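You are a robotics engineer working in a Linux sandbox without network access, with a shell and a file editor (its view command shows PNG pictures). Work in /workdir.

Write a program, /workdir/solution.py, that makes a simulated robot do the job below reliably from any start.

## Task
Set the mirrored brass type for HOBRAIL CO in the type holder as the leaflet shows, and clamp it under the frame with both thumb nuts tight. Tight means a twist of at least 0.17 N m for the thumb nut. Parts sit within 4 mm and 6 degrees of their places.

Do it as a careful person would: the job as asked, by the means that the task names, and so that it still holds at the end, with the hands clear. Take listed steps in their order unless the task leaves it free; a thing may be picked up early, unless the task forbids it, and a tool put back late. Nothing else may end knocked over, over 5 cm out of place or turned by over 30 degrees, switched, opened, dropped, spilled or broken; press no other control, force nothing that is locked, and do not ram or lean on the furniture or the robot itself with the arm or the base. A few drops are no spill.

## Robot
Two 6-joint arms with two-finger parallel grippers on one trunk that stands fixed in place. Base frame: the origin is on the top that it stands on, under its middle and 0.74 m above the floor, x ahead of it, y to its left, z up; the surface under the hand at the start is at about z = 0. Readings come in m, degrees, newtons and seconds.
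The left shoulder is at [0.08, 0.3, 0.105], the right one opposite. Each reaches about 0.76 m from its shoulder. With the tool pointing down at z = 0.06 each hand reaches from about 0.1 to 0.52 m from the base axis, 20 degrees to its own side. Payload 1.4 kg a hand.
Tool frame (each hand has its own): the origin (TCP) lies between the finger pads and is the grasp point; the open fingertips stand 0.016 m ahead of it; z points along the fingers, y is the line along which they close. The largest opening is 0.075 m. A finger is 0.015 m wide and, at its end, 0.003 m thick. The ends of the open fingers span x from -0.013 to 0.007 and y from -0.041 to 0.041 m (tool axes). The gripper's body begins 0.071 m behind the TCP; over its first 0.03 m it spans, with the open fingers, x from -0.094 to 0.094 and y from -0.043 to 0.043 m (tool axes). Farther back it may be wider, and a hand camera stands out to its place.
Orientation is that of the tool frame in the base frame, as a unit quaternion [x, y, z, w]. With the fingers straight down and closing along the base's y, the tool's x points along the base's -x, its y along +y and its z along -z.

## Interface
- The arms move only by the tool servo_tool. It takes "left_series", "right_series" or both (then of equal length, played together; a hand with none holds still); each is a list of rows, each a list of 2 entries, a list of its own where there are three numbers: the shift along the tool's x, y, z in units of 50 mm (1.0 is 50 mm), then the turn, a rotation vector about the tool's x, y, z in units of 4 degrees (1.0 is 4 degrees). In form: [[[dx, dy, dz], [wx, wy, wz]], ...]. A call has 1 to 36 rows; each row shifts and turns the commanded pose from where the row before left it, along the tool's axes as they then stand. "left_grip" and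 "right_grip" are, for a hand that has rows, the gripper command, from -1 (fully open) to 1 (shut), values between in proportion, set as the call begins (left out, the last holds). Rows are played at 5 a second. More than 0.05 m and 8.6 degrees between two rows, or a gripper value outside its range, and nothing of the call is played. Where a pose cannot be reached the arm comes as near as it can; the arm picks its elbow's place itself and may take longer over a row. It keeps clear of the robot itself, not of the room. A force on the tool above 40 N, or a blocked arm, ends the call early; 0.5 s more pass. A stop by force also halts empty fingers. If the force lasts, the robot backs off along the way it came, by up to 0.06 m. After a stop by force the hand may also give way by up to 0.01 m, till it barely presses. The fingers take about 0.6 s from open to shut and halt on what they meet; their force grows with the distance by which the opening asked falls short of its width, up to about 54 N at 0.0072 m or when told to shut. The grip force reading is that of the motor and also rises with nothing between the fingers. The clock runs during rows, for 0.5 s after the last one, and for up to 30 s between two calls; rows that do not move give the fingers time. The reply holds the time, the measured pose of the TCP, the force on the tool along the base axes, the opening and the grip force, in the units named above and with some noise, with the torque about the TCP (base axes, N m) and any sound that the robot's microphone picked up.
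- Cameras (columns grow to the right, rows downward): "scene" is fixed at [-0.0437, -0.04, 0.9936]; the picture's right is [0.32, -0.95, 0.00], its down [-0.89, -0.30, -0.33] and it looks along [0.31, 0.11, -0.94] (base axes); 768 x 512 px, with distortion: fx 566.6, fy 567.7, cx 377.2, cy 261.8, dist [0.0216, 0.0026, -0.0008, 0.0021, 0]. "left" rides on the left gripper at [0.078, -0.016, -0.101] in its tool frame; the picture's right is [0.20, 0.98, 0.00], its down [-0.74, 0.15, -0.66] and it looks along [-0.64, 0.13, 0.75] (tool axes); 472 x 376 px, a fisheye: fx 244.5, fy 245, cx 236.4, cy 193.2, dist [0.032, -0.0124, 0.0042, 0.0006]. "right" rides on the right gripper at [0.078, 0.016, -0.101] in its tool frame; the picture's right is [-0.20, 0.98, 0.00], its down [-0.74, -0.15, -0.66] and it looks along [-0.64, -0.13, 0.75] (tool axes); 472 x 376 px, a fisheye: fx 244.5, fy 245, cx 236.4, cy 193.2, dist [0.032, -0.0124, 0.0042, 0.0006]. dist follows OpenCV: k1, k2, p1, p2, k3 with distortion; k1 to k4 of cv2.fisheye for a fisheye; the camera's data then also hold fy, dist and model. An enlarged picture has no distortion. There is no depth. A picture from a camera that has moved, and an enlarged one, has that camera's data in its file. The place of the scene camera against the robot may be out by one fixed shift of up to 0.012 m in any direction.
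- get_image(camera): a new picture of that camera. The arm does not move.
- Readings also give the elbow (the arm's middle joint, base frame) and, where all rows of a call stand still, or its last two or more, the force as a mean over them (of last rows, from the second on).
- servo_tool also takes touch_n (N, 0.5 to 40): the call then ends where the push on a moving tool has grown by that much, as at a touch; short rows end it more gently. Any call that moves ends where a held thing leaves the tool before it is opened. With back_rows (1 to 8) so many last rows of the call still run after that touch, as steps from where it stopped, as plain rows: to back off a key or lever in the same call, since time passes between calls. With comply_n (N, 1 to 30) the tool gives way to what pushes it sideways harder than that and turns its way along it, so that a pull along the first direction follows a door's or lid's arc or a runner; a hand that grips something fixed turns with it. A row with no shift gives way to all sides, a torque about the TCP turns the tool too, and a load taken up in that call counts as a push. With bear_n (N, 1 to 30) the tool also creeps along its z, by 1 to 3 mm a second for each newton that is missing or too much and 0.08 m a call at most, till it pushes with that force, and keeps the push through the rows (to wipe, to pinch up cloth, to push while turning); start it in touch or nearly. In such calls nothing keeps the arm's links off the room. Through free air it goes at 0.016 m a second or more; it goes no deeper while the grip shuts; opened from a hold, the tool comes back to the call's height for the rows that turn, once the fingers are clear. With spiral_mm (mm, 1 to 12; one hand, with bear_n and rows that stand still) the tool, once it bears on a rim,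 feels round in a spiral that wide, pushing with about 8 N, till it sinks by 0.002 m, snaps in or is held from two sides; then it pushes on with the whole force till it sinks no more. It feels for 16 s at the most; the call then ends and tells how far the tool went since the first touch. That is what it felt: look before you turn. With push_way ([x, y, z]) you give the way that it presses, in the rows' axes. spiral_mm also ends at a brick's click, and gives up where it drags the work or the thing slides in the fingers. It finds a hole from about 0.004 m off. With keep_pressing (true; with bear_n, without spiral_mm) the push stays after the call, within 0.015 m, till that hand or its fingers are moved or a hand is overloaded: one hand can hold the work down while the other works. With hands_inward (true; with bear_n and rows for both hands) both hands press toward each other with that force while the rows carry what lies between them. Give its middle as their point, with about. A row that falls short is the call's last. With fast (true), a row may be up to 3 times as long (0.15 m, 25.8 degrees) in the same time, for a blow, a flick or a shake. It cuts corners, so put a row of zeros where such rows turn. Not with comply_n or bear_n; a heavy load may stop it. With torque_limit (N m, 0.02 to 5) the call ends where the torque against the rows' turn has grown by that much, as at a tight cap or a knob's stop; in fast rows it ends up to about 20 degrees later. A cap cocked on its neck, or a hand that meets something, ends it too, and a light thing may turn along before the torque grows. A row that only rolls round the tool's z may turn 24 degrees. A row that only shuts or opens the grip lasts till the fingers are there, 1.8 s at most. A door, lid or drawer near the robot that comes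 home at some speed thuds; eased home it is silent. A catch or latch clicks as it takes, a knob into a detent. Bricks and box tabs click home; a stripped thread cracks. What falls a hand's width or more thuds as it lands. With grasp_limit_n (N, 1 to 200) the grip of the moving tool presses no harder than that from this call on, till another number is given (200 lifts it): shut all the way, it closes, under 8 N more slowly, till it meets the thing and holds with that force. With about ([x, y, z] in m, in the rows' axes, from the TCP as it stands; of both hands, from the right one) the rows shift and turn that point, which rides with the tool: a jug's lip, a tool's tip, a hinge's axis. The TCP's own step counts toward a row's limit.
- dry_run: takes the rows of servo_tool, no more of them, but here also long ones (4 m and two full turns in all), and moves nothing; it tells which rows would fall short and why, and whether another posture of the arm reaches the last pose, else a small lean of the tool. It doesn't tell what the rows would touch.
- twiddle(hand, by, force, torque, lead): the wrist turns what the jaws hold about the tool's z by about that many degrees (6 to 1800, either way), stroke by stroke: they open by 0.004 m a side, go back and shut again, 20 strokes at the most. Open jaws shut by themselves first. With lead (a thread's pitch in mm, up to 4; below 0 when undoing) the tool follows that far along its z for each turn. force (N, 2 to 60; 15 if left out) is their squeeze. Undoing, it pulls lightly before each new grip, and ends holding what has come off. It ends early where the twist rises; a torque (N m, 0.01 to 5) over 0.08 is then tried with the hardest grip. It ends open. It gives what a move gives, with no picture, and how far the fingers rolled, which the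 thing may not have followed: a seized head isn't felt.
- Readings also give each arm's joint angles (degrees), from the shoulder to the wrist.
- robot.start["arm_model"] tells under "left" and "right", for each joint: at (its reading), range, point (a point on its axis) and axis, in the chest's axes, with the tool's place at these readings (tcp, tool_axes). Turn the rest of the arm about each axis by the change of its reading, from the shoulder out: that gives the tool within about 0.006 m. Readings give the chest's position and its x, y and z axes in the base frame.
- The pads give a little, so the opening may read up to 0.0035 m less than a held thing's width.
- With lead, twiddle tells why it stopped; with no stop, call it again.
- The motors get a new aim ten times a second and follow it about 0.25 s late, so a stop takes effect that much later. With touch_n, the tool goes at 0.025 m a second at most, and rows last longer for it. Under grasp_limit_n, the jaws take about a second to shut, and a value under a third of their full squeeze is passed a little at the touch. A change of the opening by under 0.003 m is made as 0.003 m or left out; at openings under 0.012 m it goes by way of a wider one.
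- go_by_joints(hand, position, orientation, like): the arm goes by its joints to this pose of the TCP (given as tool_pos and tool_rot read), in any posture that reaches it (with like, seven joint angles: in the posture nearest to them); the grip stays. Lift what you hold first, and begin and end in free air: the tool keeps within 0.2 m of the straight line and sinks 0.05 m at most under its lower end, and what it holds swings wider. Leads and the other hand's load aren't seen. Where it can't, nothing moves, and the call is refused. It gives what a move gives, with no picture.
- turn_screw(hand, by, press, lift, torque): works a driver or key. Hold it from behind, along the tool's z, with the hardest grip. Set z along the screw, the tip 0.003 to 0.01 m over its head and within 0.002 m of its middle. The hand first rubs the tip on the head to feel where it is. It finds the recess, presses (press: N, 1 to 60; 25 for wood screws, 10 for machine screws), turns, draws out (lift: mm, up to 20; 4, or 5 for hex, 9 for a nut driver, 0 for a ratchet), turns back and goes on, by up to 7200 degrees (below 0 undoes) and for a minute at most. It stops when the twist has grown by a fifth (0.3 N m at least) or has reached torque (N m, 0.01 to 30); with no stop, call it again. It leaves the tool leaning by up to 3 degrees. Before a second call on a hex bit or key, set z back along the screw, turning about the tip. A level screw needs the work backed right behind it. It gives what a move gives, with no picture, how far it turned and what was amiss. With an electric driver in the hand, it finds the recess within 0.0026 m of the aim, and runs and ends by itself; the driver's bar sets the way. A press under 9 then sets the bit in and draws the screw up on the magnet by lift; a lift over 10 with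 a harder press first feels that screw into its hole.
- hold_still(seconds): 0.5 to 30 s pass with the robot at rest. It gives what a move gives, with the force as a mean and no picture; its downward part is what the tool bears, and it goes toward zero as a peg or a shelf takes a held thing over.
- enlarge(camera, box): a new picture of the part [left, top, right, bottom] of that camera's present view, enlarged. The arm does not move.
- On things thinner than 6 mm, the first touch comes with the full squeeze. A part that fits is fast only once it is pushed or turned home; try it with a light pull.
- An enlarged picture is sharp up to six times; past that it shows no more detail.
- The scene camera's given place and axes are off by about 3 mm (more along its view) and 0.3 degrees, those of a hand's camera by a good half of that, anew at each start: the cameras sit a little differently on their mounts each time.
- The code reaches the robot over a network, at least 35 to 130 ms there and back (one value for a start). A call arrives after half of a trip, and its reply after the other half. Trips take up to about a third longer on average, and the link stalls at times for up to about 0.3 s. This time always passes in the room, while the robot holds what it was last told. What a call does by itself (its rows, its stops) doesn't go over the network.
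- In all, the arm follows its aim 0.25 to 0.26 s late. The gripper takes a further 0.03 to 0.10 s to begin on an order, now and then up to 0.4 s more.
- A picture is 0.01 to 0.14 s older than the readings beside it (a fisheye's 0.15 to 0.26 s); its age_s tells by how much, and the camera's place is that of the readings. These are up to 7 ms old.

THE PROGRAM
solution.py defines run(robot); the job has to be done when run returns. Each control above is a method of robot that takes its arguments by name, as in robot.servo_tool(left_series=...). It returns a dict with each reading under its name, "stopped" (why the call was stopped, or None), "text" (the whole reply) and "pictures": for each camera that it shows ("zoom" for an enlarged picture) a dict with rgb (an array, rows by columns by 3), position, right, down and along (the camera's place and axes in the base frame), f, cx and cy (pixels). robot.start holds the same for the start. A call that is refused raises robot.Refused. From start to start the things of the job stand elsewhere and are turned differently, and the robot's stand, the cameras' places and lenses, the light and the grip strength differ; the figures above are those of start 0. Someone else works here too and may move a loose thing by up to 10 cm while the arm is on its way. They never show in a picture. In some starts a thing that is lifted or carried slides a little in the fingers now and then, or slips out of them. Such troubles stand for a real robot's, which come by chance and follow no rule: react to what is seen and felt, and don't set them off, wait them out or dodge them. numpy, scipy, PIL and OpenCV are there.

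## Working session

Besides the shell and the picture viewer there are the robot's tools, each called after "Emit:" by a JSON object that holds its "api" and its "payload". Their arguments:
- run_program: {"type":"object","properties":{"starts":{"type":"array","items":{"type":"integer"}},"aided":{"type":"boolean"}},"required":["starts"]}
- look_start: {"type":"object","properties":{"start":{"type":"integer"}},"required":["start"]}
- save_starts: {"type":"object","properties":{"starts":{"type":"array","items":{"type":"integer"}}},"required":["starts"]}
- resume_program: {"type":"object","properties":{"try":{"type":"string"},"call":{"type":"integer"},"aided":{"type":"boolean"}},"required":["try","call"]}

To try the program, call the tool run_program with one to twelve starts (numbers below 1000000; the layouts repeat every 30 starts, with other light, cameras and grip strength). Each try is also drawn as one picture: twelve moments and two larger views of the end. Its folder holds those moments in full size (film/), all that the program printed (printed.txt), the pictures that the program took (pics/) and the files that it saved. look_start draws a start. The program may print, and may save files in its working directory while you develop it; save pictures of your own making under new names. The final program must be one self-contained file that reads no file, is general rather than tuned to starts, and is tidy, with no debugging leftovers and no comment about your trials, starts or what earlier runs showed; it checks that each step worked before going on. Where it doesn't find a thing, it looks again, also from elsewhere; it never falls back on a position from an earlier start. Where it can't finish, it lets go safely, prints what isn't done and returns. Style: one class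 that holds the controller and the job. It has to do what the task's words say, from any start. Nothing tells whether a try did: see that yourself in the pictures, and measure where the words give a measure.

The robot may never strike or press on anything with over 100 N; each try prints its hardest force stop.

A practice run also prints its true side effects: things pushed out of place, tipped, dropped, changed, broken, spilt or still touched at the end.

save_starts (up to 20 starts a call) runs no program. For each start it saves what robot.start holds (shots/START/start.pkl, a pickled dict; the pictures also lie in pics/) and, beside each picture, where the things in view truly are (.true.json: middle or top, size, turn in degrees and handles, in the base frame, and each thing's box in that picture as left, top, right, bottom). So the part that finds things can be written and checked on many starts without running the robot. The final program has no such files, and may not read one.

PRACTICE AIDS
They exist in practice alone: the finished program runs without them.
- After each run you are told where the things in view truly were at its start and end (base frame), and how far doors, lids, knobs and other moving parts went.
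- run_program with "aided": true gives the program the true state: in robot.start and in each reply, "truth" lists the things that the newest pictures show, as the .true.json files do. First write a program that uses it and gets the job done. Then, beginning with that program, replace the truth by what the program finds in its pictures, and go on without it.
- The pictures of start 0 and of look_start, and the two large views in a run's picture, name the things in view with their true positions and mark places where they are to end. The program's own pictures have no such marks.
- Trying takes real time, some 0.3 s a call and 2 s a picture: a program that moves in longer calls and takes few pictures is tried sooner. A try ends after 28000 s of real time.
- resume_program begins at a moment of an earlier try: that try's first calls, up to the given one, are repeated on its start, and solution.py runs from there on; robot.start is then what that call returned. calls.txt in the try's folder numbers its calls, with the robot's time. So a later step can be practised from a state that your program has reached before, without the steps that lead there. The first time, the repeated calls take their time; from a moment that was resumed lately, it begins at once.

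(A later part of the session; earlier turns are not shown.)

```bash
cd /workdir; cat src/a_head.py src/b_arm.py
```

```text
"""Sets the mirrored type HOBRAIL CO in its holder and clamps it under the frame.

Parts are found by fitting edge models of them to the camera pictures. Every fit also
refines an estimate of the arm's joint errors, and each grasp and each placement is aimed
from a fresh look through the hand's own camera.

Lengths are in mm and angles in degrees; poses are 4x4 matrices in the base frame.
"""
import functools
import itertools
from types import SimpleNamespace as Record

import cv2
import numpy as np
from numpy.lib.stride_tricks import sliding_window_view
from scipy.ndimage import gaussian_filter1d, maximum_filter, maximum_filter1d
from scipy.optimize import lsq_linear
from scipy.spatial import ConvexHull
from scipy.spatial.transform import Rotation

HANDS = ("left", "right")
JOINTS = [0, 1, 3, 4, 5, 6]
STILL = [[0, 0, 0], [0, 0, 0]]

# The line in the leaflet's order, from the reader's right; "_" is the spacer.
LINE = "HOBRAIL_CO"
WIDTHS = {"H": 18.1, "O": 20.4, "B": 15.6, "R": 16.7, "A": 22.0, "I": 12.0, "L": 14.2, "_": 13.0, "C": 19.4}
# Outlines of the mirrored faces seen from above, as x y pairs.
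GLYPHS = {
    "H": ["-7.6 7.9 -7.6 -7.9 -3.9 -7.9 -3.9 -1.1 4 -1.1 4 -7.9 7.6 -7.9 7.6 7.9 4 7.9 4 1.6 -3.9 1.6 -3.9 7.9"],
    "O": ["0 7.9 -3.6 7.4 -6.5 5.8 -8.3 3.2 -8.9 0 -8.3 -3.2 -6.5 -5.8 -3.6 -7.4 "
          "0 -7.9 3.6 -7.4 6.5 -5.8 8.3 -3.2 8.9 0 8.3 3.2 6.5 5.8 3.6 7.4",
          "0 5.4 -2.8 4.8 -4.6 2.8 -5.2 0 -4.6 -2.8 -2.8 -4.8 0 -5.4 2.8 -4.8 4.6 -2.8 5.2 0 4.6 2.8 2.8 4.8"],
    "B": ["-3.5 7.4 -4.9 6.1 -5.5 4.5 -5.3 2.2 -3.3 .5 -5.1 -.5 -6.1 -1.9 -6.3 -4.3 -5.6 -6.2 -4.5 -7.2 "
          "-2.1 -7.9 6.4 -7.9 6.4 7.9 -1.2 7.9",
          "-3.3 -2.4 -1.6 -1 3.4 -1 3.4 -5.6 -1.5 -5.6 -3.3 -4.3", "-2.5 4.4 -1 5.5 3.4 5.5 3.4 1.5 -1 1.5 -2.4 2.4"],
    "R": ["6.9 7.9 -1.7 7.9 -3.6 7.3 -5.2 6.2 -6.2 4.3 -6 1.7 -5 0 -3 -1.4 -6.9 -7.9 -3.4 -7.9 .3 -1.9 "
          "3.9 -1.9 3.9 -7.9 6.9 -7.9", "-3 4.1 -1.3 5.4 3.9 5.4 3.9 .7 -1.3 .7 -3 2"],
    "A": ["-2.4 7.9 -9.5 -7.9 -5.6 -7.9 -3.7 -3.9 3.7 -3.9 5.6 -7.9 9.5 -7.9 2.4 7.9", "0 5.4 2.8 -1.3 -2.8 -1.3"],
    "I": ["-2.1 7.9 -2.1 -7.9 2.1 -7.9 2.1 7.9"],
    "L": ["5.6 7.9 2.5 7.9 2.5 -5.5 -5.6 -5.5 -5.6 -7.9 5.6 -7.9"],
    "C": ["-5.7 6.7 -8 3.9 -4.9 3.1 -3.8 4.5 -2.1 5.3 .2 5.5 2 5.1 3.5 3.9 4.6 1.3 4.6 -.9 3.5 -3.7 1.5 -5.1 "
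          "-1 -5.4 -3.5 -4.6 -5.3 -2.5 -8.2 -3.5 -6.4 -6.1 -3 -7.6 0 -7.9 3.2 -7.4 5.8 -6 7.6 -3.4 8.3 0 "
          "7.8 3.3 6.4 5.7 4.4 7.1 1.1 8 -3.1 7.8"],
}
BOARD_TOP, BOARD_SIZE = 12.0, (840.0, 330.0)
FOOT_DEPTH, FOOT_TOP, HEAD_DEPTH, HEAD_TOP, FACE_TOP = 22.0, 10.0, 18.6, 23.2, 25.0
HOLDER_SIZE, SLOT_SIZE, SLOT_FLOOR = (261.0, 55.8, 22.0), (174.4, 23.2), 12.0
STUD_X, STUD_TOP = 114.8, 36.0
FRAME_SIZE, WINDOW_SIZE, FRAME_REST = (257.0, 49.9, 8.0), (174.9, 20.2), 8.0
FRAME_TOP = HOLDER_SIZE[2] + FRAME_SIZE[2]
NUT_RADIUS, NUT_HEIGHT, PITCH = 12.0, 15.0, 1.0

# A finger's corners in the tool frame as (x, distance outward from its pad, z).
FINGER = np.array([[-4, 0, 16], [6, 0, 16], [-4, 3, 16], [6, 3, 16], [8, 0, 8], [8, 4, 8], [-15, 0, 2], [-15, 4, 2],
                   [-62, 0, -62], [-62, 22, -62], [14, 0, -62], [14, 26, -50]], float)
TIP = np.array([1.0, 0.0, 16.0])


def rotation(vector):
    return cv2.Rodrigues(np.radians(np.asarray(vector, float)))[0]


def turn_of(matrix):
    return np.degrees(Rotation.from_matrix(matrix[..., :3, :3]).as_rotvec())


def pose(place=(0, 0, 0), turn=(0, 0, 0)):
    """The pose at a place, turned by a rotation vector or a matrix."""
    matrix = np.eye(4)
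    matrix[:3, :3] = turn if np.ndim(turn) == 2 else rotation(turn)
    matrix[:3, 3] = place
    return matrix


def inverse(matrix):
    return pose(-matrix[:3, :3].T @ matrix[:3, 3], matrix[:3, :3].T)


def carry(matrix, points):
    return np.asarray(points, float) @ matrix[:3, :3].T + matrix[:3, 3]


def nudged(matrix, step):
    """The pose shifted by step[:3] and turned about its own origin by step[3:], in base axes."""
    return pose(matrix[:3, 3] + step[:3], rotation(step[3:]) @ matrix[:3, :3])


def difference(new, old):
    """The step for which nudged(old, step) is new; either may be a stack of poses."""
    return np.concatenate([(new - old)[..., :3, 3], turn_of(new[..., :3, :3] @ old[..., :3, :3].swapaxes(-1, -2))], -1)


def lever(offset):
    """Maps a small step about one point to the same step about a point at that offset."""
    matrix = np.eye(6)
    matrix[:3, 3:] = np.radians(np.cross(np.eye(3), offset).T)
    return matrix


def spread_along(matrix, deviations):
    """The covariance of a step with these deviations along and about a pose's own axes."""
    root = np.kron(np.eye(2), matrix[:3, :3]) * deviations
    return root @ root.T


def orthonormal(columns):
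    u, _, vt = np.linalg.svd(np.array(columns, float).T)
    return u @ vt


def heading(vector):
    return np.degrees(np.arctan2(vector[..., 1], vector[..., 0]))


def wrapped(angle):
    return (angle + 180) % 360 - 180


def pointing_down(place, yaw, lean=0.0):
    """A tool pose with the fingers down, leaning forward, and the camera looking toward yaw."""
    return pose(place, rotation([0, 0, yaw]) @ rotation([0, 180 - lean, 0]))


def rectangle(length, width, z):
    return np.array([[-length, -width, 2 * z], [length, -width, 2 * z], [length, width, 2 * z], [-length, width, 2 * z]]) / 2


def circle(x, radius, z, count=16):
    angles = np.arange(count) * 2 * np.pi / count
    radius *= 1 + 1.6 / count ** 2 * 2
    return np.c_[x + radius * np.cos(angles), radius * np.sin(angles), np.full(count, z)]


def outline(points):
    return list(zip(points, np.roll(points, -1, 0)))


def box_edges(length, width, bottom, top):
    low, high = rectangle(length, width, bottom), rectangle(length, width, top)
    return outline(low) + outline(high) + list(zip(low, high))


def box_corners(low, high):
    return np.array(list(itertools.product(*zip(low, high))), float)


def solid(points):
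    """The planes that bound the convex hull of the points."""
    return np.unique(ConvexHull(points).equations.round(6) + 0.0, axis=0)


def ring_solids(outer, inner, bottom, top):
    (length, width), (gap_x, gap_y) = np.array(outer[:2]) / 2, np.array(inner) / 2
    return [solid(box_corners(low, high)) for side in (-1, 1) for low, high in (
        ((-length, side * gap_y, bottom), (length, side * width, top)),
        ((side * gap_x, -width, bottom), (side * length, width, top)))]


def placed(solids, matrix):
    back = inverse(matrix)
    return [planes @ back for planes in solids]


def hidden(points, eye, solids):
    """Which points have a solid between them and the eye."""
    result = np.zeros(np.broadcast_shapes(points.shape, eye.shape)[:-1], bool)
    for planes in solids:
        near = points @ planes[:, :3].T + planes[:, 3] + 0.15
        far = eye @ planes[:, :3].T + planes[:, 3] + 0.15
        crossing = near / (near - far + 1e-9)
        enter = np.where(near > 0, np.where(far > 0, 2, crossing), 0).max(-1)
        result |= enter < np.where(far > 0, crossing, 1).min(-1)
    return result


def clearance(points, solids):
    """How far each point stays outside the solids, at least."""
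    return np.min([(points @ planes[:, :3].T + planes[:, 3]).max(1) for planes in solids] + [np.full(len(points), 999)], axis=0)


def make_shape(name, edges, solids, corners, step, flanks=()):
    """Samples a part's edges. Flanks (start, end, normal) on round faces show only on the outline."""
    points, runs, normals = [], [], []
    for start, end, normal in [(*edge, np.zeros(3)) for edge in edges] + list(flanks):
        start, end = np.array(start, float), np.array(end, float)
        count = max(1, round(np.linalg.norm(end - start) / step))
        points += [start + (end - start) * (i + 0.5) / count for i in range(count)]
        runs += [(end - start) / count] * count
        normals += [normal] * count
    return Record(name=name, points=np.array(points), runs=np.array(runs), normals=np.array(normals),
                  solids=solids, corners=corners, glyph=None, rests=[np.eye(4)], period=180, brass=False,
                  small=np.ptp(corners[:, 0]) < 50)


def round_flanks(x, radius, bottom, top):
    return [((x + radius * c, radius * s, bottom), (x + radius * c, radius * s, top), np.array([c, s, 0]))
            for c, s in zip(np.cos(np.arange(24) * np.pi / 12), np.sin(np.arange(24) * np.pi / 12))]


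def resting(corners, turn):
    """The pose in which a part so turned lies on z = 0, with its middle over the origin."""
    turned = corners @ rotation(turn).T
    middle = (turned.min(0) + turned.max(0)) / 2
    return pose([-middle[0], -middle[1], -turned[:, 2].min()], turn)


def block_shape(letter):
    x, foot, head = WIDTHS[letter] / 2, FOOT_DEPTH / 2, HEAD_DEPTH / 2
    half = [(foot, 0), (foot, FOOT_TOP), (head, FOOT_TOP), (head, HEAD_TOP)]
    profile = half + [(-y, z) for y, z in half[::-1]]
    sides = [np.array([(side, y, z) for y, z in profile]) for side in (-x, x)]
    edges = outline(sides[0]) + outline(sides[1]) + list(zip(*sides))
    loops = [np.array(text.split(), float).reshape(-1, 2) for text in GLYPHS.get(letter, [])]
    faces = [np.c_[loop, np.full(len(loop), FACE_TOP)] for loop in loops]
    solids = [solid(box_corners((-x, -foot, 0), (x, foot, FOOT_TOP))),
              solid(box_corners((-x, -head, 0), (x, head, HEAD_TOP)))]
    shape = make_shape(letter, edges + [edge for face in faces for edge in outline(face)], solids,
                       np.vstack(sides + faces[:1]), 2.2)
    shape.period = 180 if letter in "HOI_" else 360
    tipped = 90 + np.degrees(np.arctan2(foot - head, HEAD_TOP - FOOT_TOP))
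    turns = [(0, 0, 0), (0, 90, 0), (tipped, 0, 0), (0, 180, 0), (0, -90, 0), (-tipped, 0, 0)]
    shape.rests = [resting(shape.corners, turn) for turn in turns]
    shape.width, shape.plane, shape.brass = 2 * x, FACE_TOP if loops else HEAD_TOP, bool(loops)
    shape.grasps = grasp_choices([(1, HEAD_DEPTH, [0, 0, 15.8]), (0, 2 * x, [0, 0, 8]), (2, shape.plane, [0, 0, shape.plane / 2])])
    rim = np.vstack([np.linspace(FINGER[a], FINGER[b], 40) for a, b in ((0, 6), (6, 8), (1, 4), (4, 10))])
    for grasp in shape.grasps:
        # To be set, a block must stand proud of the fingers on the side that meets its neighbour.
        pads = carry(grasp.pose, rim)
        excess = max(0, pads[pads[:, 2] < HEAD_TOP + 0.5, 0].max(initial=0) - x + 0.5)
        grasp.final = grasp.axis == 1 and grasp.pose[2, 2] < -0.85 and excess < x + 2.5
        grasp.pose[0, 3] -= excess * grasp.final
    if loops:
        mask = cv2.fillPoly(np.zeros((240, 240), np.uint8), [np.int32(loop * 10 + 120) for loop in loops], 255)
        grid = np.array(list(itertools.product(np.arange(-x + 1, x - 0.9, 0.8), np.arange(-8.4, 8.5, 0.8))))
        cells = np.int32(grid * 10 + 120)
        shape.glyph = Record(points=np.c_[grid, np.full(len(grid), FACE_TOP)],
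                             ink=cv2.GaussianBlur(mask, (0, 0), 4)[cells[:, 1], cells[:, 0]] / 255)
    return shape


def nut_shape():
    face, low, high = circle(0, 10.85, NUT_HEIGHT, 24), circle(0, 11.65, 4.8, 24), circle(0, 11.65, 13.6, 24)
    collar = circle(0, 6, 0, 16)
    edges = [edge for loop in (face, low, collar, circle(0, 3.7, NUT_HEIGHT, 12), circle(0, 3.7, 0, 12)) for edge in outline(loop)]
    solids = [solid(np.vstack(loops) * [0.99, 0.99, 1]) for loops in ((face, low, high), (collar, collar + [0, 0, 5]))]
    shape = make_shape("nut", edges, solids, np.vstack([face, low, high, collar]), 2.5, round_flanks(0, 11.8, 5, 13.6))
    shape.rests += [resting(shape.corners, turn) for turn in ((0, 90, 0), (0, 180, 0))]
    shape.width, shape.plane, shape.period, shape.brass = 2 * NUT_RADIUS, NUT_HEIGHT, 0, True
    plumb = Record(pose=pose([0, 0, 23.5], [0, 180, 0]), width=shape.width, final=True)
    leaning = [grasp for grasp in grasp_choices([(1, shape.width, [0, 0, 8.5])], 4.5, 0) if grasp.pose[1, 1] > 0 and grasp.pose[2, 2] > -0.99]
    shape.grasps = [Record(pose=pose(turn=[0, 0, yaw]) @ grasp.pose, width=grasp.width, axis=1, final=grasp.final)
                    for yaw in range(0, 360, 30) for grasp in [plumb] + leaning]
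    return shape


def grasp_choices(axes, overshoot=0.0, rise=5.0):
    """Tool poses in a part's frame, for (closing axis, width, point between the fingertips) entries."""
    choices = []
    angles = np.add.outer([0, 90, 180, 270], [0, 15, 26, 37.5, 52.5, 64, 75]).ravel()
    for (axis, width, point), sign, angle in itertools.product(axes, (1, -1), angles):
        closing = sign * np.eye(3)[axis]
        forward = rotation(closing * angle) @ -np.eye(3)[0 if axis == 2 else 2]
        turn = np.c_[np.cross(closing, forward), closing, forward]
        tip = point + forward * [overshoot, 0, 0] + [0, 0, rise * abs(turn[2, 0])]
        choices.append(Record(pose=pose(tip - turn @ TIP, turn), width=width, axis=axis, final=False))
    return choices


def holder_shape():
    length, width, top = HOLDER_SIZE
    edges = box_edges(length, width, 0, top) + box_edges(*SLOT_SIZE, SLOT_FLOOR, top)
    solids = ring_solids(HOLDER_SIZE, SLOT_SIZE, 0, top)
    solids.append(solid(np.vstack([rectangle(length, width, z) for z in (0, SLOT_FLOOR)])))
    flanks = []
    for x in (-STUD_X, STUD_X):
        edges += outline(circle(x, 2.05, STUD_TOP, 8))
        flanks += round_flanks(x, 3, top, STUD_TOP - 1)
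        solids.append(solid(np.vstack([circle(x, 2.6, top, 8), circle(x, 2.6, STUD_TOP - 1, 8)])))
    shape = make_shape("holder", edges, solids, np.vstack([rectangle(length, width, z) for z in (0, top)]), 4, flanks)
    shape.width, shape.plane, shape.grasps = width, top, grasp_choices([(1, width, [0, 0, 7])])
    return shape


def frame_shape():
    length, width, top = FRAME_SIZE
    edges = box_edges(length, width, 0, top) + box_edges(*WINDOW_SIZE, 0, top)
    edges += outline(circle(-STUD_X, 3.25, top, 12)) + outline(circle(STUD_X, 3.25, top, 12))
    shape = make_shape("frame", edges, ring_solids(FRAME_SIZE, WINDOW_SIZE, 0, top),
                       np.vstack([rectangle(length, width, z) for z in (0, top)]), 4)
    shape.width, shape.plane, shape.grasps = width, top, grasp_choices([(1, width, [0, 0, 1.5])])
    for grasp in shape.grasps:
        # Held a little off its middle, the frame shows the end of its window to the hand's camera.
        grasp.pose[0, 3] += 12 * np.sign(grasp.pose[0, 0])
        grasp.final = grasp.pose[2, 2] < -0.8
    return shape


def joined(shape, others):
    """A shape with other (shape, pose) pairs fixed to it."""
    members = [(shape, np.eye(4))] + others
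    return Record(**{**vars(shape),
                     "points": np.vstack([carry(where, member.points) for member, where in members]),
                     "runs": np.vstack([member.runs @ where[:3, :3].T for member, where in members]),
                     "normals": np.vstack([member.normals @ where[:3, :3].T for member, where in members]),
                     "solids": [planes for member, where in members for planes in placed(member.solids, where)]})


def board_shape():
    top = rectangle(*BOARD_SIZE, 0)
    shape = make_shape("board", outline(top), [], top, 12)
    shape.plane = 0
    return shape


def pad_shape(opening):
    """The outline of both pads near their tips, in the tool frame."""
    edges = [edge for y in (-opening / 2, opening / 2) for edge in
             (((-3.5, y, 16), (5.5, y, 16)), ((-4.5, y, 15.4), (-12.5, y, 6)))]
    return make_shape("pads", edges, [], FINGER, 1.0)


def hand_hulls(opening):
    """The corners of the two fingers, the gripper's body and the wrist, in the tool frame."""
    fingers = [(FINGER + [0, opening / 2, 0]) * [1, side, 1] for side in (-1, 1)]
    return fingers + [box_corners((-70, -45, -100), (42, 45, -66)), box_corners((-32, -32, -220), (32, 32, -100))]


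@functools.cache
def hand_points(opening):
    """Points spread over the fingers, the body, the camera and the wrist, in the tool frame."""
    left, right, _, wrist = hand_hulls(opening)
    points = [list(itertools.product(np.linspace(-94, 94, 18), np.linspace(-43, 43, 9), [-71])),
              list(itertools.product([-94, 98], np.linspace(-43, 43, 9), [-101])), box_corners((64, -30, -125), (98, 30, -93)), wrist]
    for hull in (left, right):
        edges = {tuple(sorted(edge)) for face in ConvexHull(hull).simplices for edge in outline(face)}
        points += [np.linspace(hull[a], hull[b], int(np.linalg.norm(hull[a] - hull[b]) / 11) + 2) for a, b in edges]
    return np.unique(np.vstack(points), axis=0)


class TypeSetter:
    """Controls both arms and does the job."""

    def __init__(self, robot):
        self.robot = robot
        self.state = robot.start
        self.random = np.random.default_rng(0)
        self.arms = {hand: self.make_arm(hand) for hand in HANDS}
        self.scene = Record(lens=robot.start["pictures"]["scene"], errors=np.zeros(1), spread=np.eye(1) * 8.0 ** 2)
        self.shapes = {letter: block_shape(letter) for letter in WIDTHS}
        self.shapes.update(nut=nut_shape(), holder=holder_shape(), frame=frame_shape())
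        self.holder, self.frame = self.make_part("holder"), self.make_part("frame")
        self.blocks = [self.make_part(letter) for letter in LINE]
        self.nuts = [self.make_part("nut") for _ in range(2)]
        self.parts = [self.holder, self.frame] + self.blocks + self.nuts
        self.board, self.frame_home, self.walls, self.rests = None, None, [], []

    def make_part(self, name):
        """A part's record: pose is where it lies, seat its pose in the holder once it is set."""
        return Record(shape=self.shapes[name], pose=None, raised=0.0, seat=None, gap=0.0, turned=0.0)

    # ---- Kinematics ----

    def make_arm(self, hand):
        start = self.robot.start
        model, lens = start["arm_model"][hand], start["pictures"][hand]
        chest = pose(np.array(start["chest position"]) * 1000, orthonormal(start["chest axes"]))
        axes, points = np.array(model["axis"], float)[JOINTS] @ chest[:3, :3].T, carry(chest, np.array(model["point"])[JOINTS] * 1000)
        axes /= np.linalg.norm(axes, axis=1, keepdims=True)
        twists = np.zeros((6, 4, 4))
        twists[:, :3, :3], twists[:, :3, 3] = np.cross(np.eye(3), axes[:, None]), np.cross(points, axes)
        # The unknown errors: six joint offsets, the sag of three joints and a shift of the whole arm.
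        deviations = np.array([2.0] * 6 + [1.0] * 3 + [6.0, 6.0, 1.5])
        return Record(zero=np.array(model["at"], float)[JOINTS], limits=np.array(model["range"], float)[JOINTS],
                      points=points, axes=axes, twists=twists, side=1 if hand == "left" else -1,
                      tool=chest @ pose(np.array(model["tcp"]) * 1000, orthonormal(model["tool_axes"])),
                      lens=lens, mount=inverse(self.reading(hand)) @ self.camera_pose(lens), mount_error=np.zeros(3),
                      errors=np.zeros(12), spread=np.diag(deviations ** 2),
                      load=None, grasp=None, aim=None, holder_seen=None, misses=[])

    def reading(self, hand):
        return pose(np.array(self.state[hand + "_tool_pos"]) * 1000,
                    Rotation.from_quat(self.state[hand + "_tool_rot"]).as_matrix())

    def joints(self, hand):
        return np.array(self.state[hand + "_joint angles"], float)[JOINTS]

    def opening(self, hand):
        return self.state[hand + "_grip_width"] * 1000

    def chain(self, hand, joints):
        """The tool's pose at a set of joint angles, or at each of many, and each joint's axis and a point on it."""
        arm = self.arms[hand]
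        angles = np.radians(joints - arm.zero)[..., None, None]
        links = np.eye(4) + np.sin(angles) * arm.twists + (1 - np.cos(angles)) * (arm.twists @ arm.twists)
        for i in range(1, 6):
            links[..., i, :, :] = links[..., i - 1, :, :] @ links[..., i, :, :]
        axes, points = ((links[..., :3, :3] @ vectors[..., None])[..., 0] for vectors in (arm.axes, arm.points))
        return links[..., 5, :, :] @ arm.tool, axes, points + links[..., :3, 3]

    def forward(self, hand, joints):
        """The tool's pose at these joint angles and its change per degree of each."""
        matrix, axes, points = self.chain(hand, joints)
        shifts = np.radians(np.cross(axes, matrix[..., None, :3, 3] - points))
        return matrix, np.concatenate([shifts, axes], -1).swapaxes(-1, -2)

    def corrected(self, hand, joints):
        """The tool's true pose at these readings and its change with the arm's errors."""
        errors = self.arms[hand].errors
        load, actual = -self.forward(hand, joints)[1][..., 2, 1:4] / 5, joints + errors[:6]
        actual[..., 1:4] += load * errors[6:9]
        matrix, jacobian = self.forward(hand, actual)
        matrix[..., :3, 3] += errors[9:]
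        sag = jacobian[..., 1:4] * load[..., None, :]
        return matrix, np.concatenate([jacobian, sag, np.broadcast_to(np.eye(6, 3), sag.shape)], -1)

    def tool(self, hand):
        """The best estimate of the tool's true pose."""
        joints = self.joints(hand)
        return self.corrected(hand, joints)[0] @ inverse(self.forward(hand, joints)[0]) @ self.reading(hand)

    def first_guess(self, hand, target):
        arm = self.arms[hand]
        bearing = heading(target[..., :2, 3] - arm.points[0, :2])
        joints = np.array([0, 20, 85, 70, 90, 0]) + np.multiply.outer(bearing, [arm.axes[0, 2], 0, 0, 0, 0, 0])
        joints[..., 5] = wrapped(heading(-target[..., :3, 0]) - bearing) * self.chain(hand, joints)[1][..., 5, 2]
        return joints

    def solve(self, hand, target):
        """The joint readings for a true tool pose, or for each of many, and how far they keep from their limits."""
        joints, (low, high) = self.first_guess(hand, target), self.arms[hand].limits.T
        for _ in range(14):
            matrix, jacobian = self.corrected(hand, joints)
            error, jacobian = difference(target, matrix), jacobian[..., :6]
            reached = abs(error).max(-1) < 0.03
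            if reached.all():
                break
            back = jacobian.swapaxes(-1, -2)
            step = np.linalg.solve(back @ jacobian + 1e-3 * np.eye(6), back @ error[..., None])[..., 0]
            joints = joints + step / np.maximum(1, abs(step).max(-1, keepdims=True) / 30)
        slack = np.minimum(np.minimum(joints - low, high - joints).min(-1), self.base_room(hand, joints) + 5)
        return joints, np.where(reached, slack, -99)

    def closest(self, hand, target, margin):
        """The joint readings, a margin inside their limits, that bring the tool nearest to a true pose."""
        joints, slack = self.solve(hand, target)
        if slack > margin:
            return joints
        low, high = (self.arms[hand].limits + [margin, -margin]).T
        low[2] += 15
        joints = self.first_guess(hand, target).clip(low, high)
        for _ in range(12):
            matrix, jacobian = self.corrected(hand, joints)
            bounds = np.maximum(low - joints, -20) - 1e-6, np.minimum(high - joints, 20) + 1e-6
            joints = joints + lsq_linear(jacobian[:, :6], difference(target, matrix), bounds, method="bvls").x
        return joints

    def base_room(self, hand, joints):
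        """How far the hand, at these joint readings, stays from what the robot allows near the arm's own base."""
        arm = self.arms[hand]
        balls = (self.chain(hand, joints)[0] @ [[88, -19, -19], [-16 * arm.side, 33, -33], [-84, -63, -63], [1, 1, 1]]).swapaxes(-1, -2)
        distances = np.hypot(np.linalg.norm(balls[..., :2] - arm.points[0, :2], axis=-1), np.maximum(0, balls[..., 2] - 110))
        return (distances - [82, 113, 113]).min(-1)

    def limbs(self, hand, joints):
        """An arm's bulk at these joint angles, as solids."""
        tool, _, (base, shoulder, elbow, wrist, _, _) = self.chain(hand, joints)
        knee = elbow + (elbow - shoulder) * 0.18
        ball = np.vstack([np.eye(3) * 48, np.eye(3) * -48, box_corners((-30,) * 3, (30,) * 3)])
        links = [solid(np.vstack([ball + start, ball + end])) for start, end in ((base, shoulder), (shoulder, knee), (knee, wrist))]
        return links + [solid(np.vstack([ball + wrist, carry(tool, np.vstack(hand_hulls(75) + [[90, 0, -100]]))]))]

    # ---- Motion ----

    def call(self, name, **arguments):
        reply = getattr(self.robot, name)(**arguments)
        if "t" in reply:
            self.state = reply
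        return reply

    def rows(self, start, end, step):
        """Rows that lead from one pose to another in a straight line."""
        change = inverse(start) @ end
        shift, turn = change[:3, 3], turn_of(change)
        count = int(max(1, np.ceil(np.linalg.norm(shift) / step), np.ceil(np.linalg.norm(turn) / min(8, step))))
        return [[(rotation(turn * i / count).T @ shift / count / 50).tolist(), (turn / count / 4).tolist()]
                for i in range(count)]

    def play(self, hand, rows, **options):
        """Plays rows and tells whether they ran to their end."""
        for first in range(0, len(rows), 36):
            reply = self.call("servo_tool", **{hand + "_series": rows[first:first + 36]}, **options)
            if reply["stopped"] or "out of reach" in reply["text"]:
                return False
        return True

    def move(self, hand, *targets, step=15, settle=1, margin=2.5, onward=False, **options):
        """Moves the tool straight through true poses, from where it is or onward from its last aim."""
        arm = self.arms[hand]
        here, rows = arm.aim if onward else self.reading(hand), []
        for target in targets:
            there = self.forward(hand, self.closest(hand, target, margin))[0]
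            rows += self.rows(here, there, step)
            here = arm.aim = there
        return self.play(hand, rows + [STILL] * settle, **options)

    def shift(self, hand, offset, **options):
        """Moves the tool by an offset along the base axes."""
        return self.move(hand, pose(offset) @ self.tool(hand), **options)

    def grip(self, hand, opening, **options):
        command = float(np.clip(1 - 2 * opening / 75, -1, 1))
        self.play(hand, [STILL] * 3, **{hand + "_grip": command}, **options)

    def travel(self, hand, target, height=100):
        """Rises, swings over to a pose by the joints and comes down on it; tells whether it got there."""
        for margin in (4, 8, 12):
            first, last = (self.closest(hand, pose([0, 0, max(0, height - matrix[2, 3])]) @ matrix, margin)
                           for matrix in (self.tool(hand), target))
            count = int(abs(last - first).max() / 6) + 1
            way = [self.corrected(hand, first + (last - first) * i / count)[0] for i in range(count + 1)]
            for matrix in way[1:-1]:
                matrix[2, 3] = max(matrix[2, 3], height)
            if self.move(hand, *way, target, step=35, settle=2, margin=margin):
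                return True
            if self.state["stopped"]:
                break
        return False
```

```bash
cd /workdir; cat src/c_vision.py
```

```text
    # ---- Pictures ----

    @staticmethod
    def camera_pose(picture):
        return pose(np.array(picture["position"]) * 1000, orthonormal([picture[key] for key in ("right", "down", "along")]))

    def frame_box(self, camera, points):
        """The part of a camera's view that holds the points, or None if they are out of sight."""
        lens = self.scene.lens if camera == "scene" else self.arms[camera].lens
        eye = self.camera_pose(lens) if camera == "scene" else self.tool(camera) @ self.arms[camera].mount
        local = carry(inverse(eye), points)
        radius = np.linalg.norm(local[:, :2], axis=1) + 1e-9
        angle = np.arctan2(radius, local[:, 2])
        reach = np.tan(np.minimum(angle, 1.4)) if camera == "scene" else angle * (1 + lens["dist"][0] * angle ** 2)
        pixels = local[:, :2] * (reach / radius * lens["f"])[:, None] + [lens["cx"], lens["cy"]]
        size = np.array(lens["rgb"].shape[1::-1])
        low, high = np.clip(pixels.min(0), 0, size), np.clip(pixels.max(0), 0, size)
        if (high - low).min() < 4:
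            return None
        half = np.minimum(np.maximum((high - low) / 2, size / 12), 135 if camera != "scene" else size / 2)
        middle = np.clip((low + high) / 2, half, size - half)
        return np.r_[middle - half, middle + half].clip(0).tolist()

    def shoot(self, camera, points):
        """An enlarged picture of the points, with the camera's corrected pose."""
        box = self.frame_box(camera, points)
        if box is None:
            return None
        picture = self.call("enlarge", camera=camera, box=box)["pictures"]["zoom"]
        view = Record(camera=camera, image=cv2.GaussianBlur(np.log(picture["rgb"].astype(np.float32) + 25), (0, 0), 0.6),
                      focal=picture["f"], centre=np.array([picture["cx"], picture["cy"]]), given=self.camera_pose(picture))
        self.register(view)
        return view

    def register(self, view):
        """Works out, from the present calibration, where a picture was taken and what blocks its view."""
        if view.camera == "scene":
            view.pose = pose([0, 0, self.scene.errors[0]]) @ view.given
            view.device, view.pivot, view.basis, view.hulls = self.scene, view.pose[:3, 3], np.eye(6)[:, 2:3], []
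            view.jitter = np.diag([0.1, 0.1, 0.1, 0.05, 0.05, 0.01]) ** 2
            view.blockers = [planes for hand in HANDS for planes in self.limbs(hand, self.joints(hand))]
            return
        hand = view.camera
        arm, tool = self.arms[hand], self.tool(hand)
        view.pose = tool @ pose(arm.mount_error) @ inverse(self.reading(hand)) @ view.given
        view.device, view.pivot, view.basis = arm, tool[:3, 3], self.corrected(hand, self.joints(hand))[1]
        view.jitter = np.diag([1.8, 1.8, 1.3, 0.4, 0.4, 0.4]) ** 2
        view.hulls = [carry(tool, hull) for hull in hand_hulls(self.opening(hand))]
        view.blockers = [solid(hull) - [0, 0, 0, 0.5] for hull in view.hulls]

    @staticmethod
    def project(view, points):
        """The pixels of points, and which of them lie in the picture."""
        local = (points - view.pose[:3, 3]) @ view.pose[:3, :3]
        pixels = local[..., :2] / np.maximum(local[..., 2:], 1) * view.focal + view.centre
        inside = (local[..., 2] > 20) & (pixels > 2).all(-1) & (pixels < np.array(view.image.shape[1::-1]) - 3).all(-1)
        return pixels, inside

    @staticmethod
    def sample(view, pixels):
        return cv2.remap(view.image, pixels.astype(np.float32), None, cv2.INTER_LINEAR, borderMode=cv2.BORDER_REPLICATE)

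    @staticmethod
    def facing(shape, eye):
        """Which of a shape's edge points show from an eye given in its own frame."""
        sight = eye - shape.points
        across = abs((sight * shape.normals).sum(-1)) <= 0.13 * np.linalg.norm(sight[..., :2], axis=-1)
        return across & ~hidden(shape.points, eye, shape.solids)

    def obstacles(self, *but):
        """The solids of all parts but the given ones."""
        return [planes for part in self.parts if all(part is not other for other in but)
                and (where := self.whereabouts(part)) is not None for planes in placed(part.shape.solids, where)]

    def assembly(self, part):
        """A part's shape, for the holder with all that is set in it, and the parts that make it up."""
        members = [other for other in self.parts if other.seat is not None and part is self.holder]
        return joined(part.shape, [(other.shape, other.seat) for other in members]), [part] + members

    def whereabouts(self, part):
        for hand, arm in self.arms.items():
            if arm.load is part:
                return self.tool(hand) @ inverse(arm.grasp)
        return part.pose if part.seat is None else self.holder.pose @ part.seat

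    # ---- Model fitting ----

    def edge_profiles(self, view, shape, where, shown, reach):
        """Looks for edges across each model edge: their offsets, strengths and change with the pose."""
        points = carry(where, shape.points[shown])
        pixels, inside = self.project(view, points)
        run = self.project(view, points + shape.runs[shown] @ where[:3, :3].T)[0] - pixels
        length = np.linalg.norm(run, axis=1, keepdims=True) + 1e-6
        along = run / length
        across = along @ [[0, 1], [-1, 0]]
        grid = (pixels[:, None, None] + across[:, None, None] * np.arange(-reach - 2, reach + 3)[:, None]
                + (along * length.clip(2, 20))[:, None, None] * np.linspace(-0.4, 0.4, 5)[:, None, None])
        profile = self.sample(view, grid.reshape(len(points), -1, 2)).reshape(len(points), 5, -1, 3).mean(1)
        slope = np.sqrt(((profile[:, 2:] - profile[:, :-2]) ** 2).mean(2))
        before, here, after = slope[:, :-2], slope[:, 1:-1], slope[:, 2:]
        offsets = np.arange(-reach, reach + 1) + np.clip((before - after) / np.minimum(before - 2 * here + after, -1e-6) / 2, -0.5, 0.5)
        strengths = ((here > before) & (here >= after) & inside[:, None]) * here ** 2 / (here ** 2 + 0.05 ** 2)
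        depth = np.maximum((points - view.pose[:3, 3]) @ view.pose[:3, 2], 1)[:, None]
        pull = np.c_[across * view.focal, -(across * (pixels - view.centre)).sum(1)] / depth @ view.pose[:3, :3].T
        return offsets, strengths, np.c_[pull, np.radians(np.cross(points - where[:3, 3], pull))]

    def fit(self, view, shape, guess, spread, occluders, start=None):
        """Fits a shape's pose to the picture's edges, given a guess with a covariance; None if it is out of sight."""
        where = guess if start is None else start
        prior, eye = np.linalg.inv(spread), view.pose[:3, 3]

        def showing():
            points = carry(where, shape.points)
            shown = self.facing(shape, carry(inverse(where), eye))
            total = shown.sum()
            shown &= self.project(view, points)[1]
            shown[shown] = ~hidden(points[shown], eye, occluders)
            return shown, shown.sum() / total

        shown, share = showing()
        if shown.sum() < 16:
            return None
        jacobian = self.edge_profiles(view, shape, where, shown, 1)[2]
        scale = np.sqrt((jacobian[:, :3] ** 2).sum(1).mean())
        search = spread if start is None else np.linalg.inv(prior + jacobian.T @ jacobian / len(jacobian) * 4 / scale ** 2)
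        blur = min(14, np.sqrt(np.einsum("ij,jk,ik", jacobian, search, jacobian) / len(jacobian)) / 1.5)
        while blur > 1:
            reach = int(blur * 5) + 3
            _, strengths, jacobian = self.edge_profiles(view, shape, where, shown, reach)
            reward = (0.7 * np.minimum(gaussian_filter1d(strengths, blur) * blur * 2.5, 1)
                      + 0.3 * gaussian_filter1d(maximum_filter1d(strengths, int(blur) + 1), blur / 2))
            reward[:, [0, -1]] = reward.mean()
            step, moved = np.zeros(6), difference(where, guess)
            for _ in range(5):
                trials = step + self.random.standard_normal((700, 6)) @ np.linalg.cholesky(search).T
                trials[0] = step
                cells = np.clip(np.rint(trials @ jacobian.T).astype(int) + reach, 0, 2 * reach)
                merit = 400 * reward[np.arange(len(reward)), cells].mean(1) - (((trials + moved) @ prior) * (trials + moved)).sum(1)
                best = trials[np.argsort(-merit)[:30]]
                step, search = best[:8].mean(0), 0.7 * np.cov(best.T) + 0.3 * search
            where = nudged(where, step)
            search = np.linalg.inv(prior + jacobian.T @ jacobian / len(jacobian) * 9 / blur ** 2)
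            blur /= 2.4
        shown, share = showing()
        if shown.sum() < 16:
            return None
        for width in np.array([2, 1.6, 1.3, 1.1, 1, 1, 1]) * max(0.8, scale / 4):
            offsets, strengths, jacobian = self.edge_profiles(view, shape, where, shown, int(3 * width) + 1)
            weights = strengths * np.exp(-0.5 * (offsets / width) ** 2)
            total = weights.sum(1)
            trust = total / (total + 0.15)
            gain = min(1, 60 / len(total)) / max(0.8, scale / 4) ** 2
            information = prior + gain * (jacobian.T * trust) @ jacobian
            pull = gain * (jacobian.T * trust) @ ((weights * offsets).sum(1) / (total + 1e-9))
            where = nudged(where, np.linalg.solve(information, pull - prior @ difference(where, guess)))
        moved = difference(where, guess)
        return Record(shape=shape, pose=where, guess=guess, spread=np.linalg.inv(information), prior=spread, share=share,
                      score=np.minimum(weights.max(1) * 1.2, 1).mean(), strain=np.sqrt(moved @ prior @ moved), shown=shown, view=view)

    def best_fit(self, view, shape, guess, spread, occluders, starts=()):
        """The best of fits from the given starts and, while none is convincing, from random ones."""
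        best, root = None, np.linalg.cholesky(spread)
        for attempt, start in enumerate([*starts, None] + [nudged(guess, root @ self.random.normal(0, 1.2, 6)) for _ in range(7)]):
            if best is not None and best.score > 0.9 - 0.02 * attempt and attempt >= len(starts):
                break
            found = self.fit(view, shape, guess, spread, occluders, start)
            if found and (best is None or found.score - 0.003 * found.strain ** 2 > best.score - 0.003 * best.strain ** 2):
                best = found
        return best

    def view_spread(self, view, where, place, turn):
        """How far a lying part may seem to be from its guess: by its own freedom and by the camera's errors."""
        move = lever(where[:3, 3] - view.pivot)
        camera = view.basis @ view.device.spread @ view.basis.T + view.jitter
        return move @ camera @ move.T + np.diag([place, place, 0.4, 0.15, 0.15, turn]) ** 2

    def absorb(self, found):
        """Learns the camera's errors from a fit, and returns the part's pose as it then appears."""
        view, device = found.view, found.view.device
        gain = -device.spread @ (lever(found.guess[:3, 3] - view.pivot) @ view.basis).T @ np.linalg.inv(found.prior)
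        device.errors = device.errors + gain @ difference(found.pose, found.guess)
        device.spread = device.spread - gain @ (found.prior - found.spread) @ gain.T
        relative = inverse(view.pose) @ found.pose
        self.register(view)
        return view.pose @ relative

    def glyph_match(self, view, shape, where, occluders):
        """How well the block's top shows its letter, from -1 to 1."""
        points = carry(where, shape.glyph.points)
        pixels, shown = self.project(view, points)
        shown &= ~hidden(points, view.pose[:3, 3], occluders)
        if shown.mean() < 0.5:
            return 0.0
        return np.nan_to_num(np.corrcoef(self.sample(view, pixels[None, shown])[0].mean(1), shape.glyph.ink[shown])[0, 1])

    # ---- Search on a plane ----

    def edge_maps(self, view, centre, radius, cell):
        """Edge strength in eight directions, on a grid in the level plane through centre."""
        half = int(radius / cell)
        steps = np.arange(-2 * half, 2 * half + 1) * cell / 2
        points = np.dstack([*np.meshgrid(steps, steps), np.zeros((len(steps),) * 2)]) + centre
        pixels, inside = self.project(view, points)
        image = cv2.GaussianBlur(self.sample(view, pixels), (0, 0), 0.8)
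        dx, dy = (cv2.Sobel(image, cv2.CV_32F, i, 1 - i, scale=0.25) for i in (1, 0))
        power, cos, sin = (dx * dx + dy * dy).mean(2) + 1e-9, (dx * dx - dy * dy).mean(2), 2 * (dx * dy).mean(2)
        ridge = (power / cv2.dilate(power, np.ones((3, 3)))) ** 2
        strength = inside * ridge * power / (power + 0.06 ** 2)
        layers = []
        for angle in np.arange(8) * np.pi / 4:
            match = np.maximum(0, (cos * float(np.cos(angle)) + sin * float(np.sin(angle))) / power) ** 2
            layers.append(cv2.GaussianBlur(cv2.dilate(strength * match, np.ones((3, 3))), (0, 0), 1.0)[::2, ::2])
        return Record(layers=np.array(layers), origin=centre - [half * cell, half * cell, 0], cell=cell, eye=view.pose[:3, 3])

    @staticmethod
    def cast(maps, points):
        """The cells of the edge maps in which points appear."""
        rays = points - maps.eye
        scale = (maps.origin[2] - maps.eye[2]) / np.minimum(rays[..., 2:], -5)
        return (maps.eye + rays * scale - maps.origin)[..., :2] / maps.cell

    def blank(self, maps, corners, margin):
        """Wipes the edges of a known thing from the maps."""
        mask = np.zeros(maps.layers.shape[1:], np.uint8)
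        hull = cv2.convexHull(np.int32(self.cast(maps, corners).clip(-2e4, 2e4)))
        cv2.polylines(cv2.fillConvexPoly(mask, hull, 1), [hull], True, 1, int(2 * margin / maps.cell) + 1)
        maps.layers[:, mask > 0] = 0

    def sweep(self, maps, shape, guess, yaws, radius, peaks=1):
        """Scores a part turned by each yaw and shifted about a guess; returns (score, pose) pairs, best first."""
        stride = max(1, len(shape.points) // 170)
        shape = Record(points=shape.points[::stride], runs=shape.runs[::stride], normals=shape.normals[::stride],
                       solids=shape.solids, corners=shape.corners)
        middle = carry(guess, shape.corners).mean(0)
        lying = np.array([pose(middle, [0, 0, yaw]) @ pose(-middle) @ guess for yaw in yaws])
        turns, places = lying[:, :3, :3], lying[:, None, :3, 3]
        shown = self.facing(shape, (maps.eye - places) @ turns)
        cells, ends = (self.cast(maps, points @ turns.transpose(0, 2, 1) + places)
                       for points in (shape.points, shape.points + shape.runs))
        runs = ends - cells
        weights = (np.linalg.norm(runs, axis=-1).clip(0, 4 / maps.cell) * shown).astype(np.float32)
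        bins = np.rint(np.arctan2(runs[..., 1], runs[..., 0]) * 8 / np.pi + 4).astype(int) % 8
        span = int(radius / maps.cell)
        windows = sliding_window_view(maps.layers, (2 * span + 1,) * 2, axis=(1, 2))
        cells = np.rint(cells).astype(int) - span
        shown &= ((cells >= 0) & (cells < windows.shape[1])).all(-1)
        results = []
        for i, use in enumerate(shown):
            scores = np.tensordot(weights[i, use], windows[bins[i, use], cells[i, use, 1], cells[i, use, 0]], 1)
            for _ in range(peaks):
                row, column = np.unravel_index(scores.argmax(), scores.shape)
                offset = np.array([column - span, row - span, 0]) * maps.cell
                results.append((scores[row, column] / weights[i].sum(), pose(offset) @ lying[i]))
                scores[max(0, row - 20):row + 21, max(0, column - 20):column + 21] = 0
        return sorted(results, key=lambda result: -result[0])

    def locate(self, view, part, guess, place, turn):
        """Finds a lying part near a guess that is good to place (mm) and turn (degrees); None if it is not there."""
        shape, members = self.assembly(part)
        spread = self.view_spread(view, guess, place, turn)
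        size = np.ptp(shape.corners[:, 0]) / 2
        cell = 1.0 if size < 30 else 2.0
        radius, swing = 2.5 * np.sqrt(spread[0, 0] + spread[1, 1]), 2.5 * np.sqrt(spread[5, 5])
        count = int(swing * size / cell / 100)
        maps = self.edge_maps(view, guess[:3, 3] + [0, 0, shape.plane], radius + size + 45, cell)
        starts = self.sweep(maps, shape, guess, np.linspace(-swing, swing, 2 * count + 3) * (count > 0), radius)
        return self.best_fit(view, shape, guess, spread, view.blockers + self.obstacles(*members), [None, starts[0][1], starts[1][1]])

    # ---- Calibration ----

    def calibrate_mount(self, hand):
        """Finds where the camera sits against the open fingertips."""
        arm, pads = self.arms[hand], pad_shape(self.opening(hand))
        tool = self.tool(hand)
        view = self.shoot(hand, carry(tool, box_corners((-16, -46, 0), (12, 46, 22))))
        found = self.fit(view, pads, tool, spread_along(tool, [2, 2, 2, 0.01, 0.01, 0.01]), [])
        if found is None or found.score < 0.7:
            return False
        arm.mount_error = arm.mount_error - (inverse(tool) @ found.pose)[:3, 3]
        return True
```

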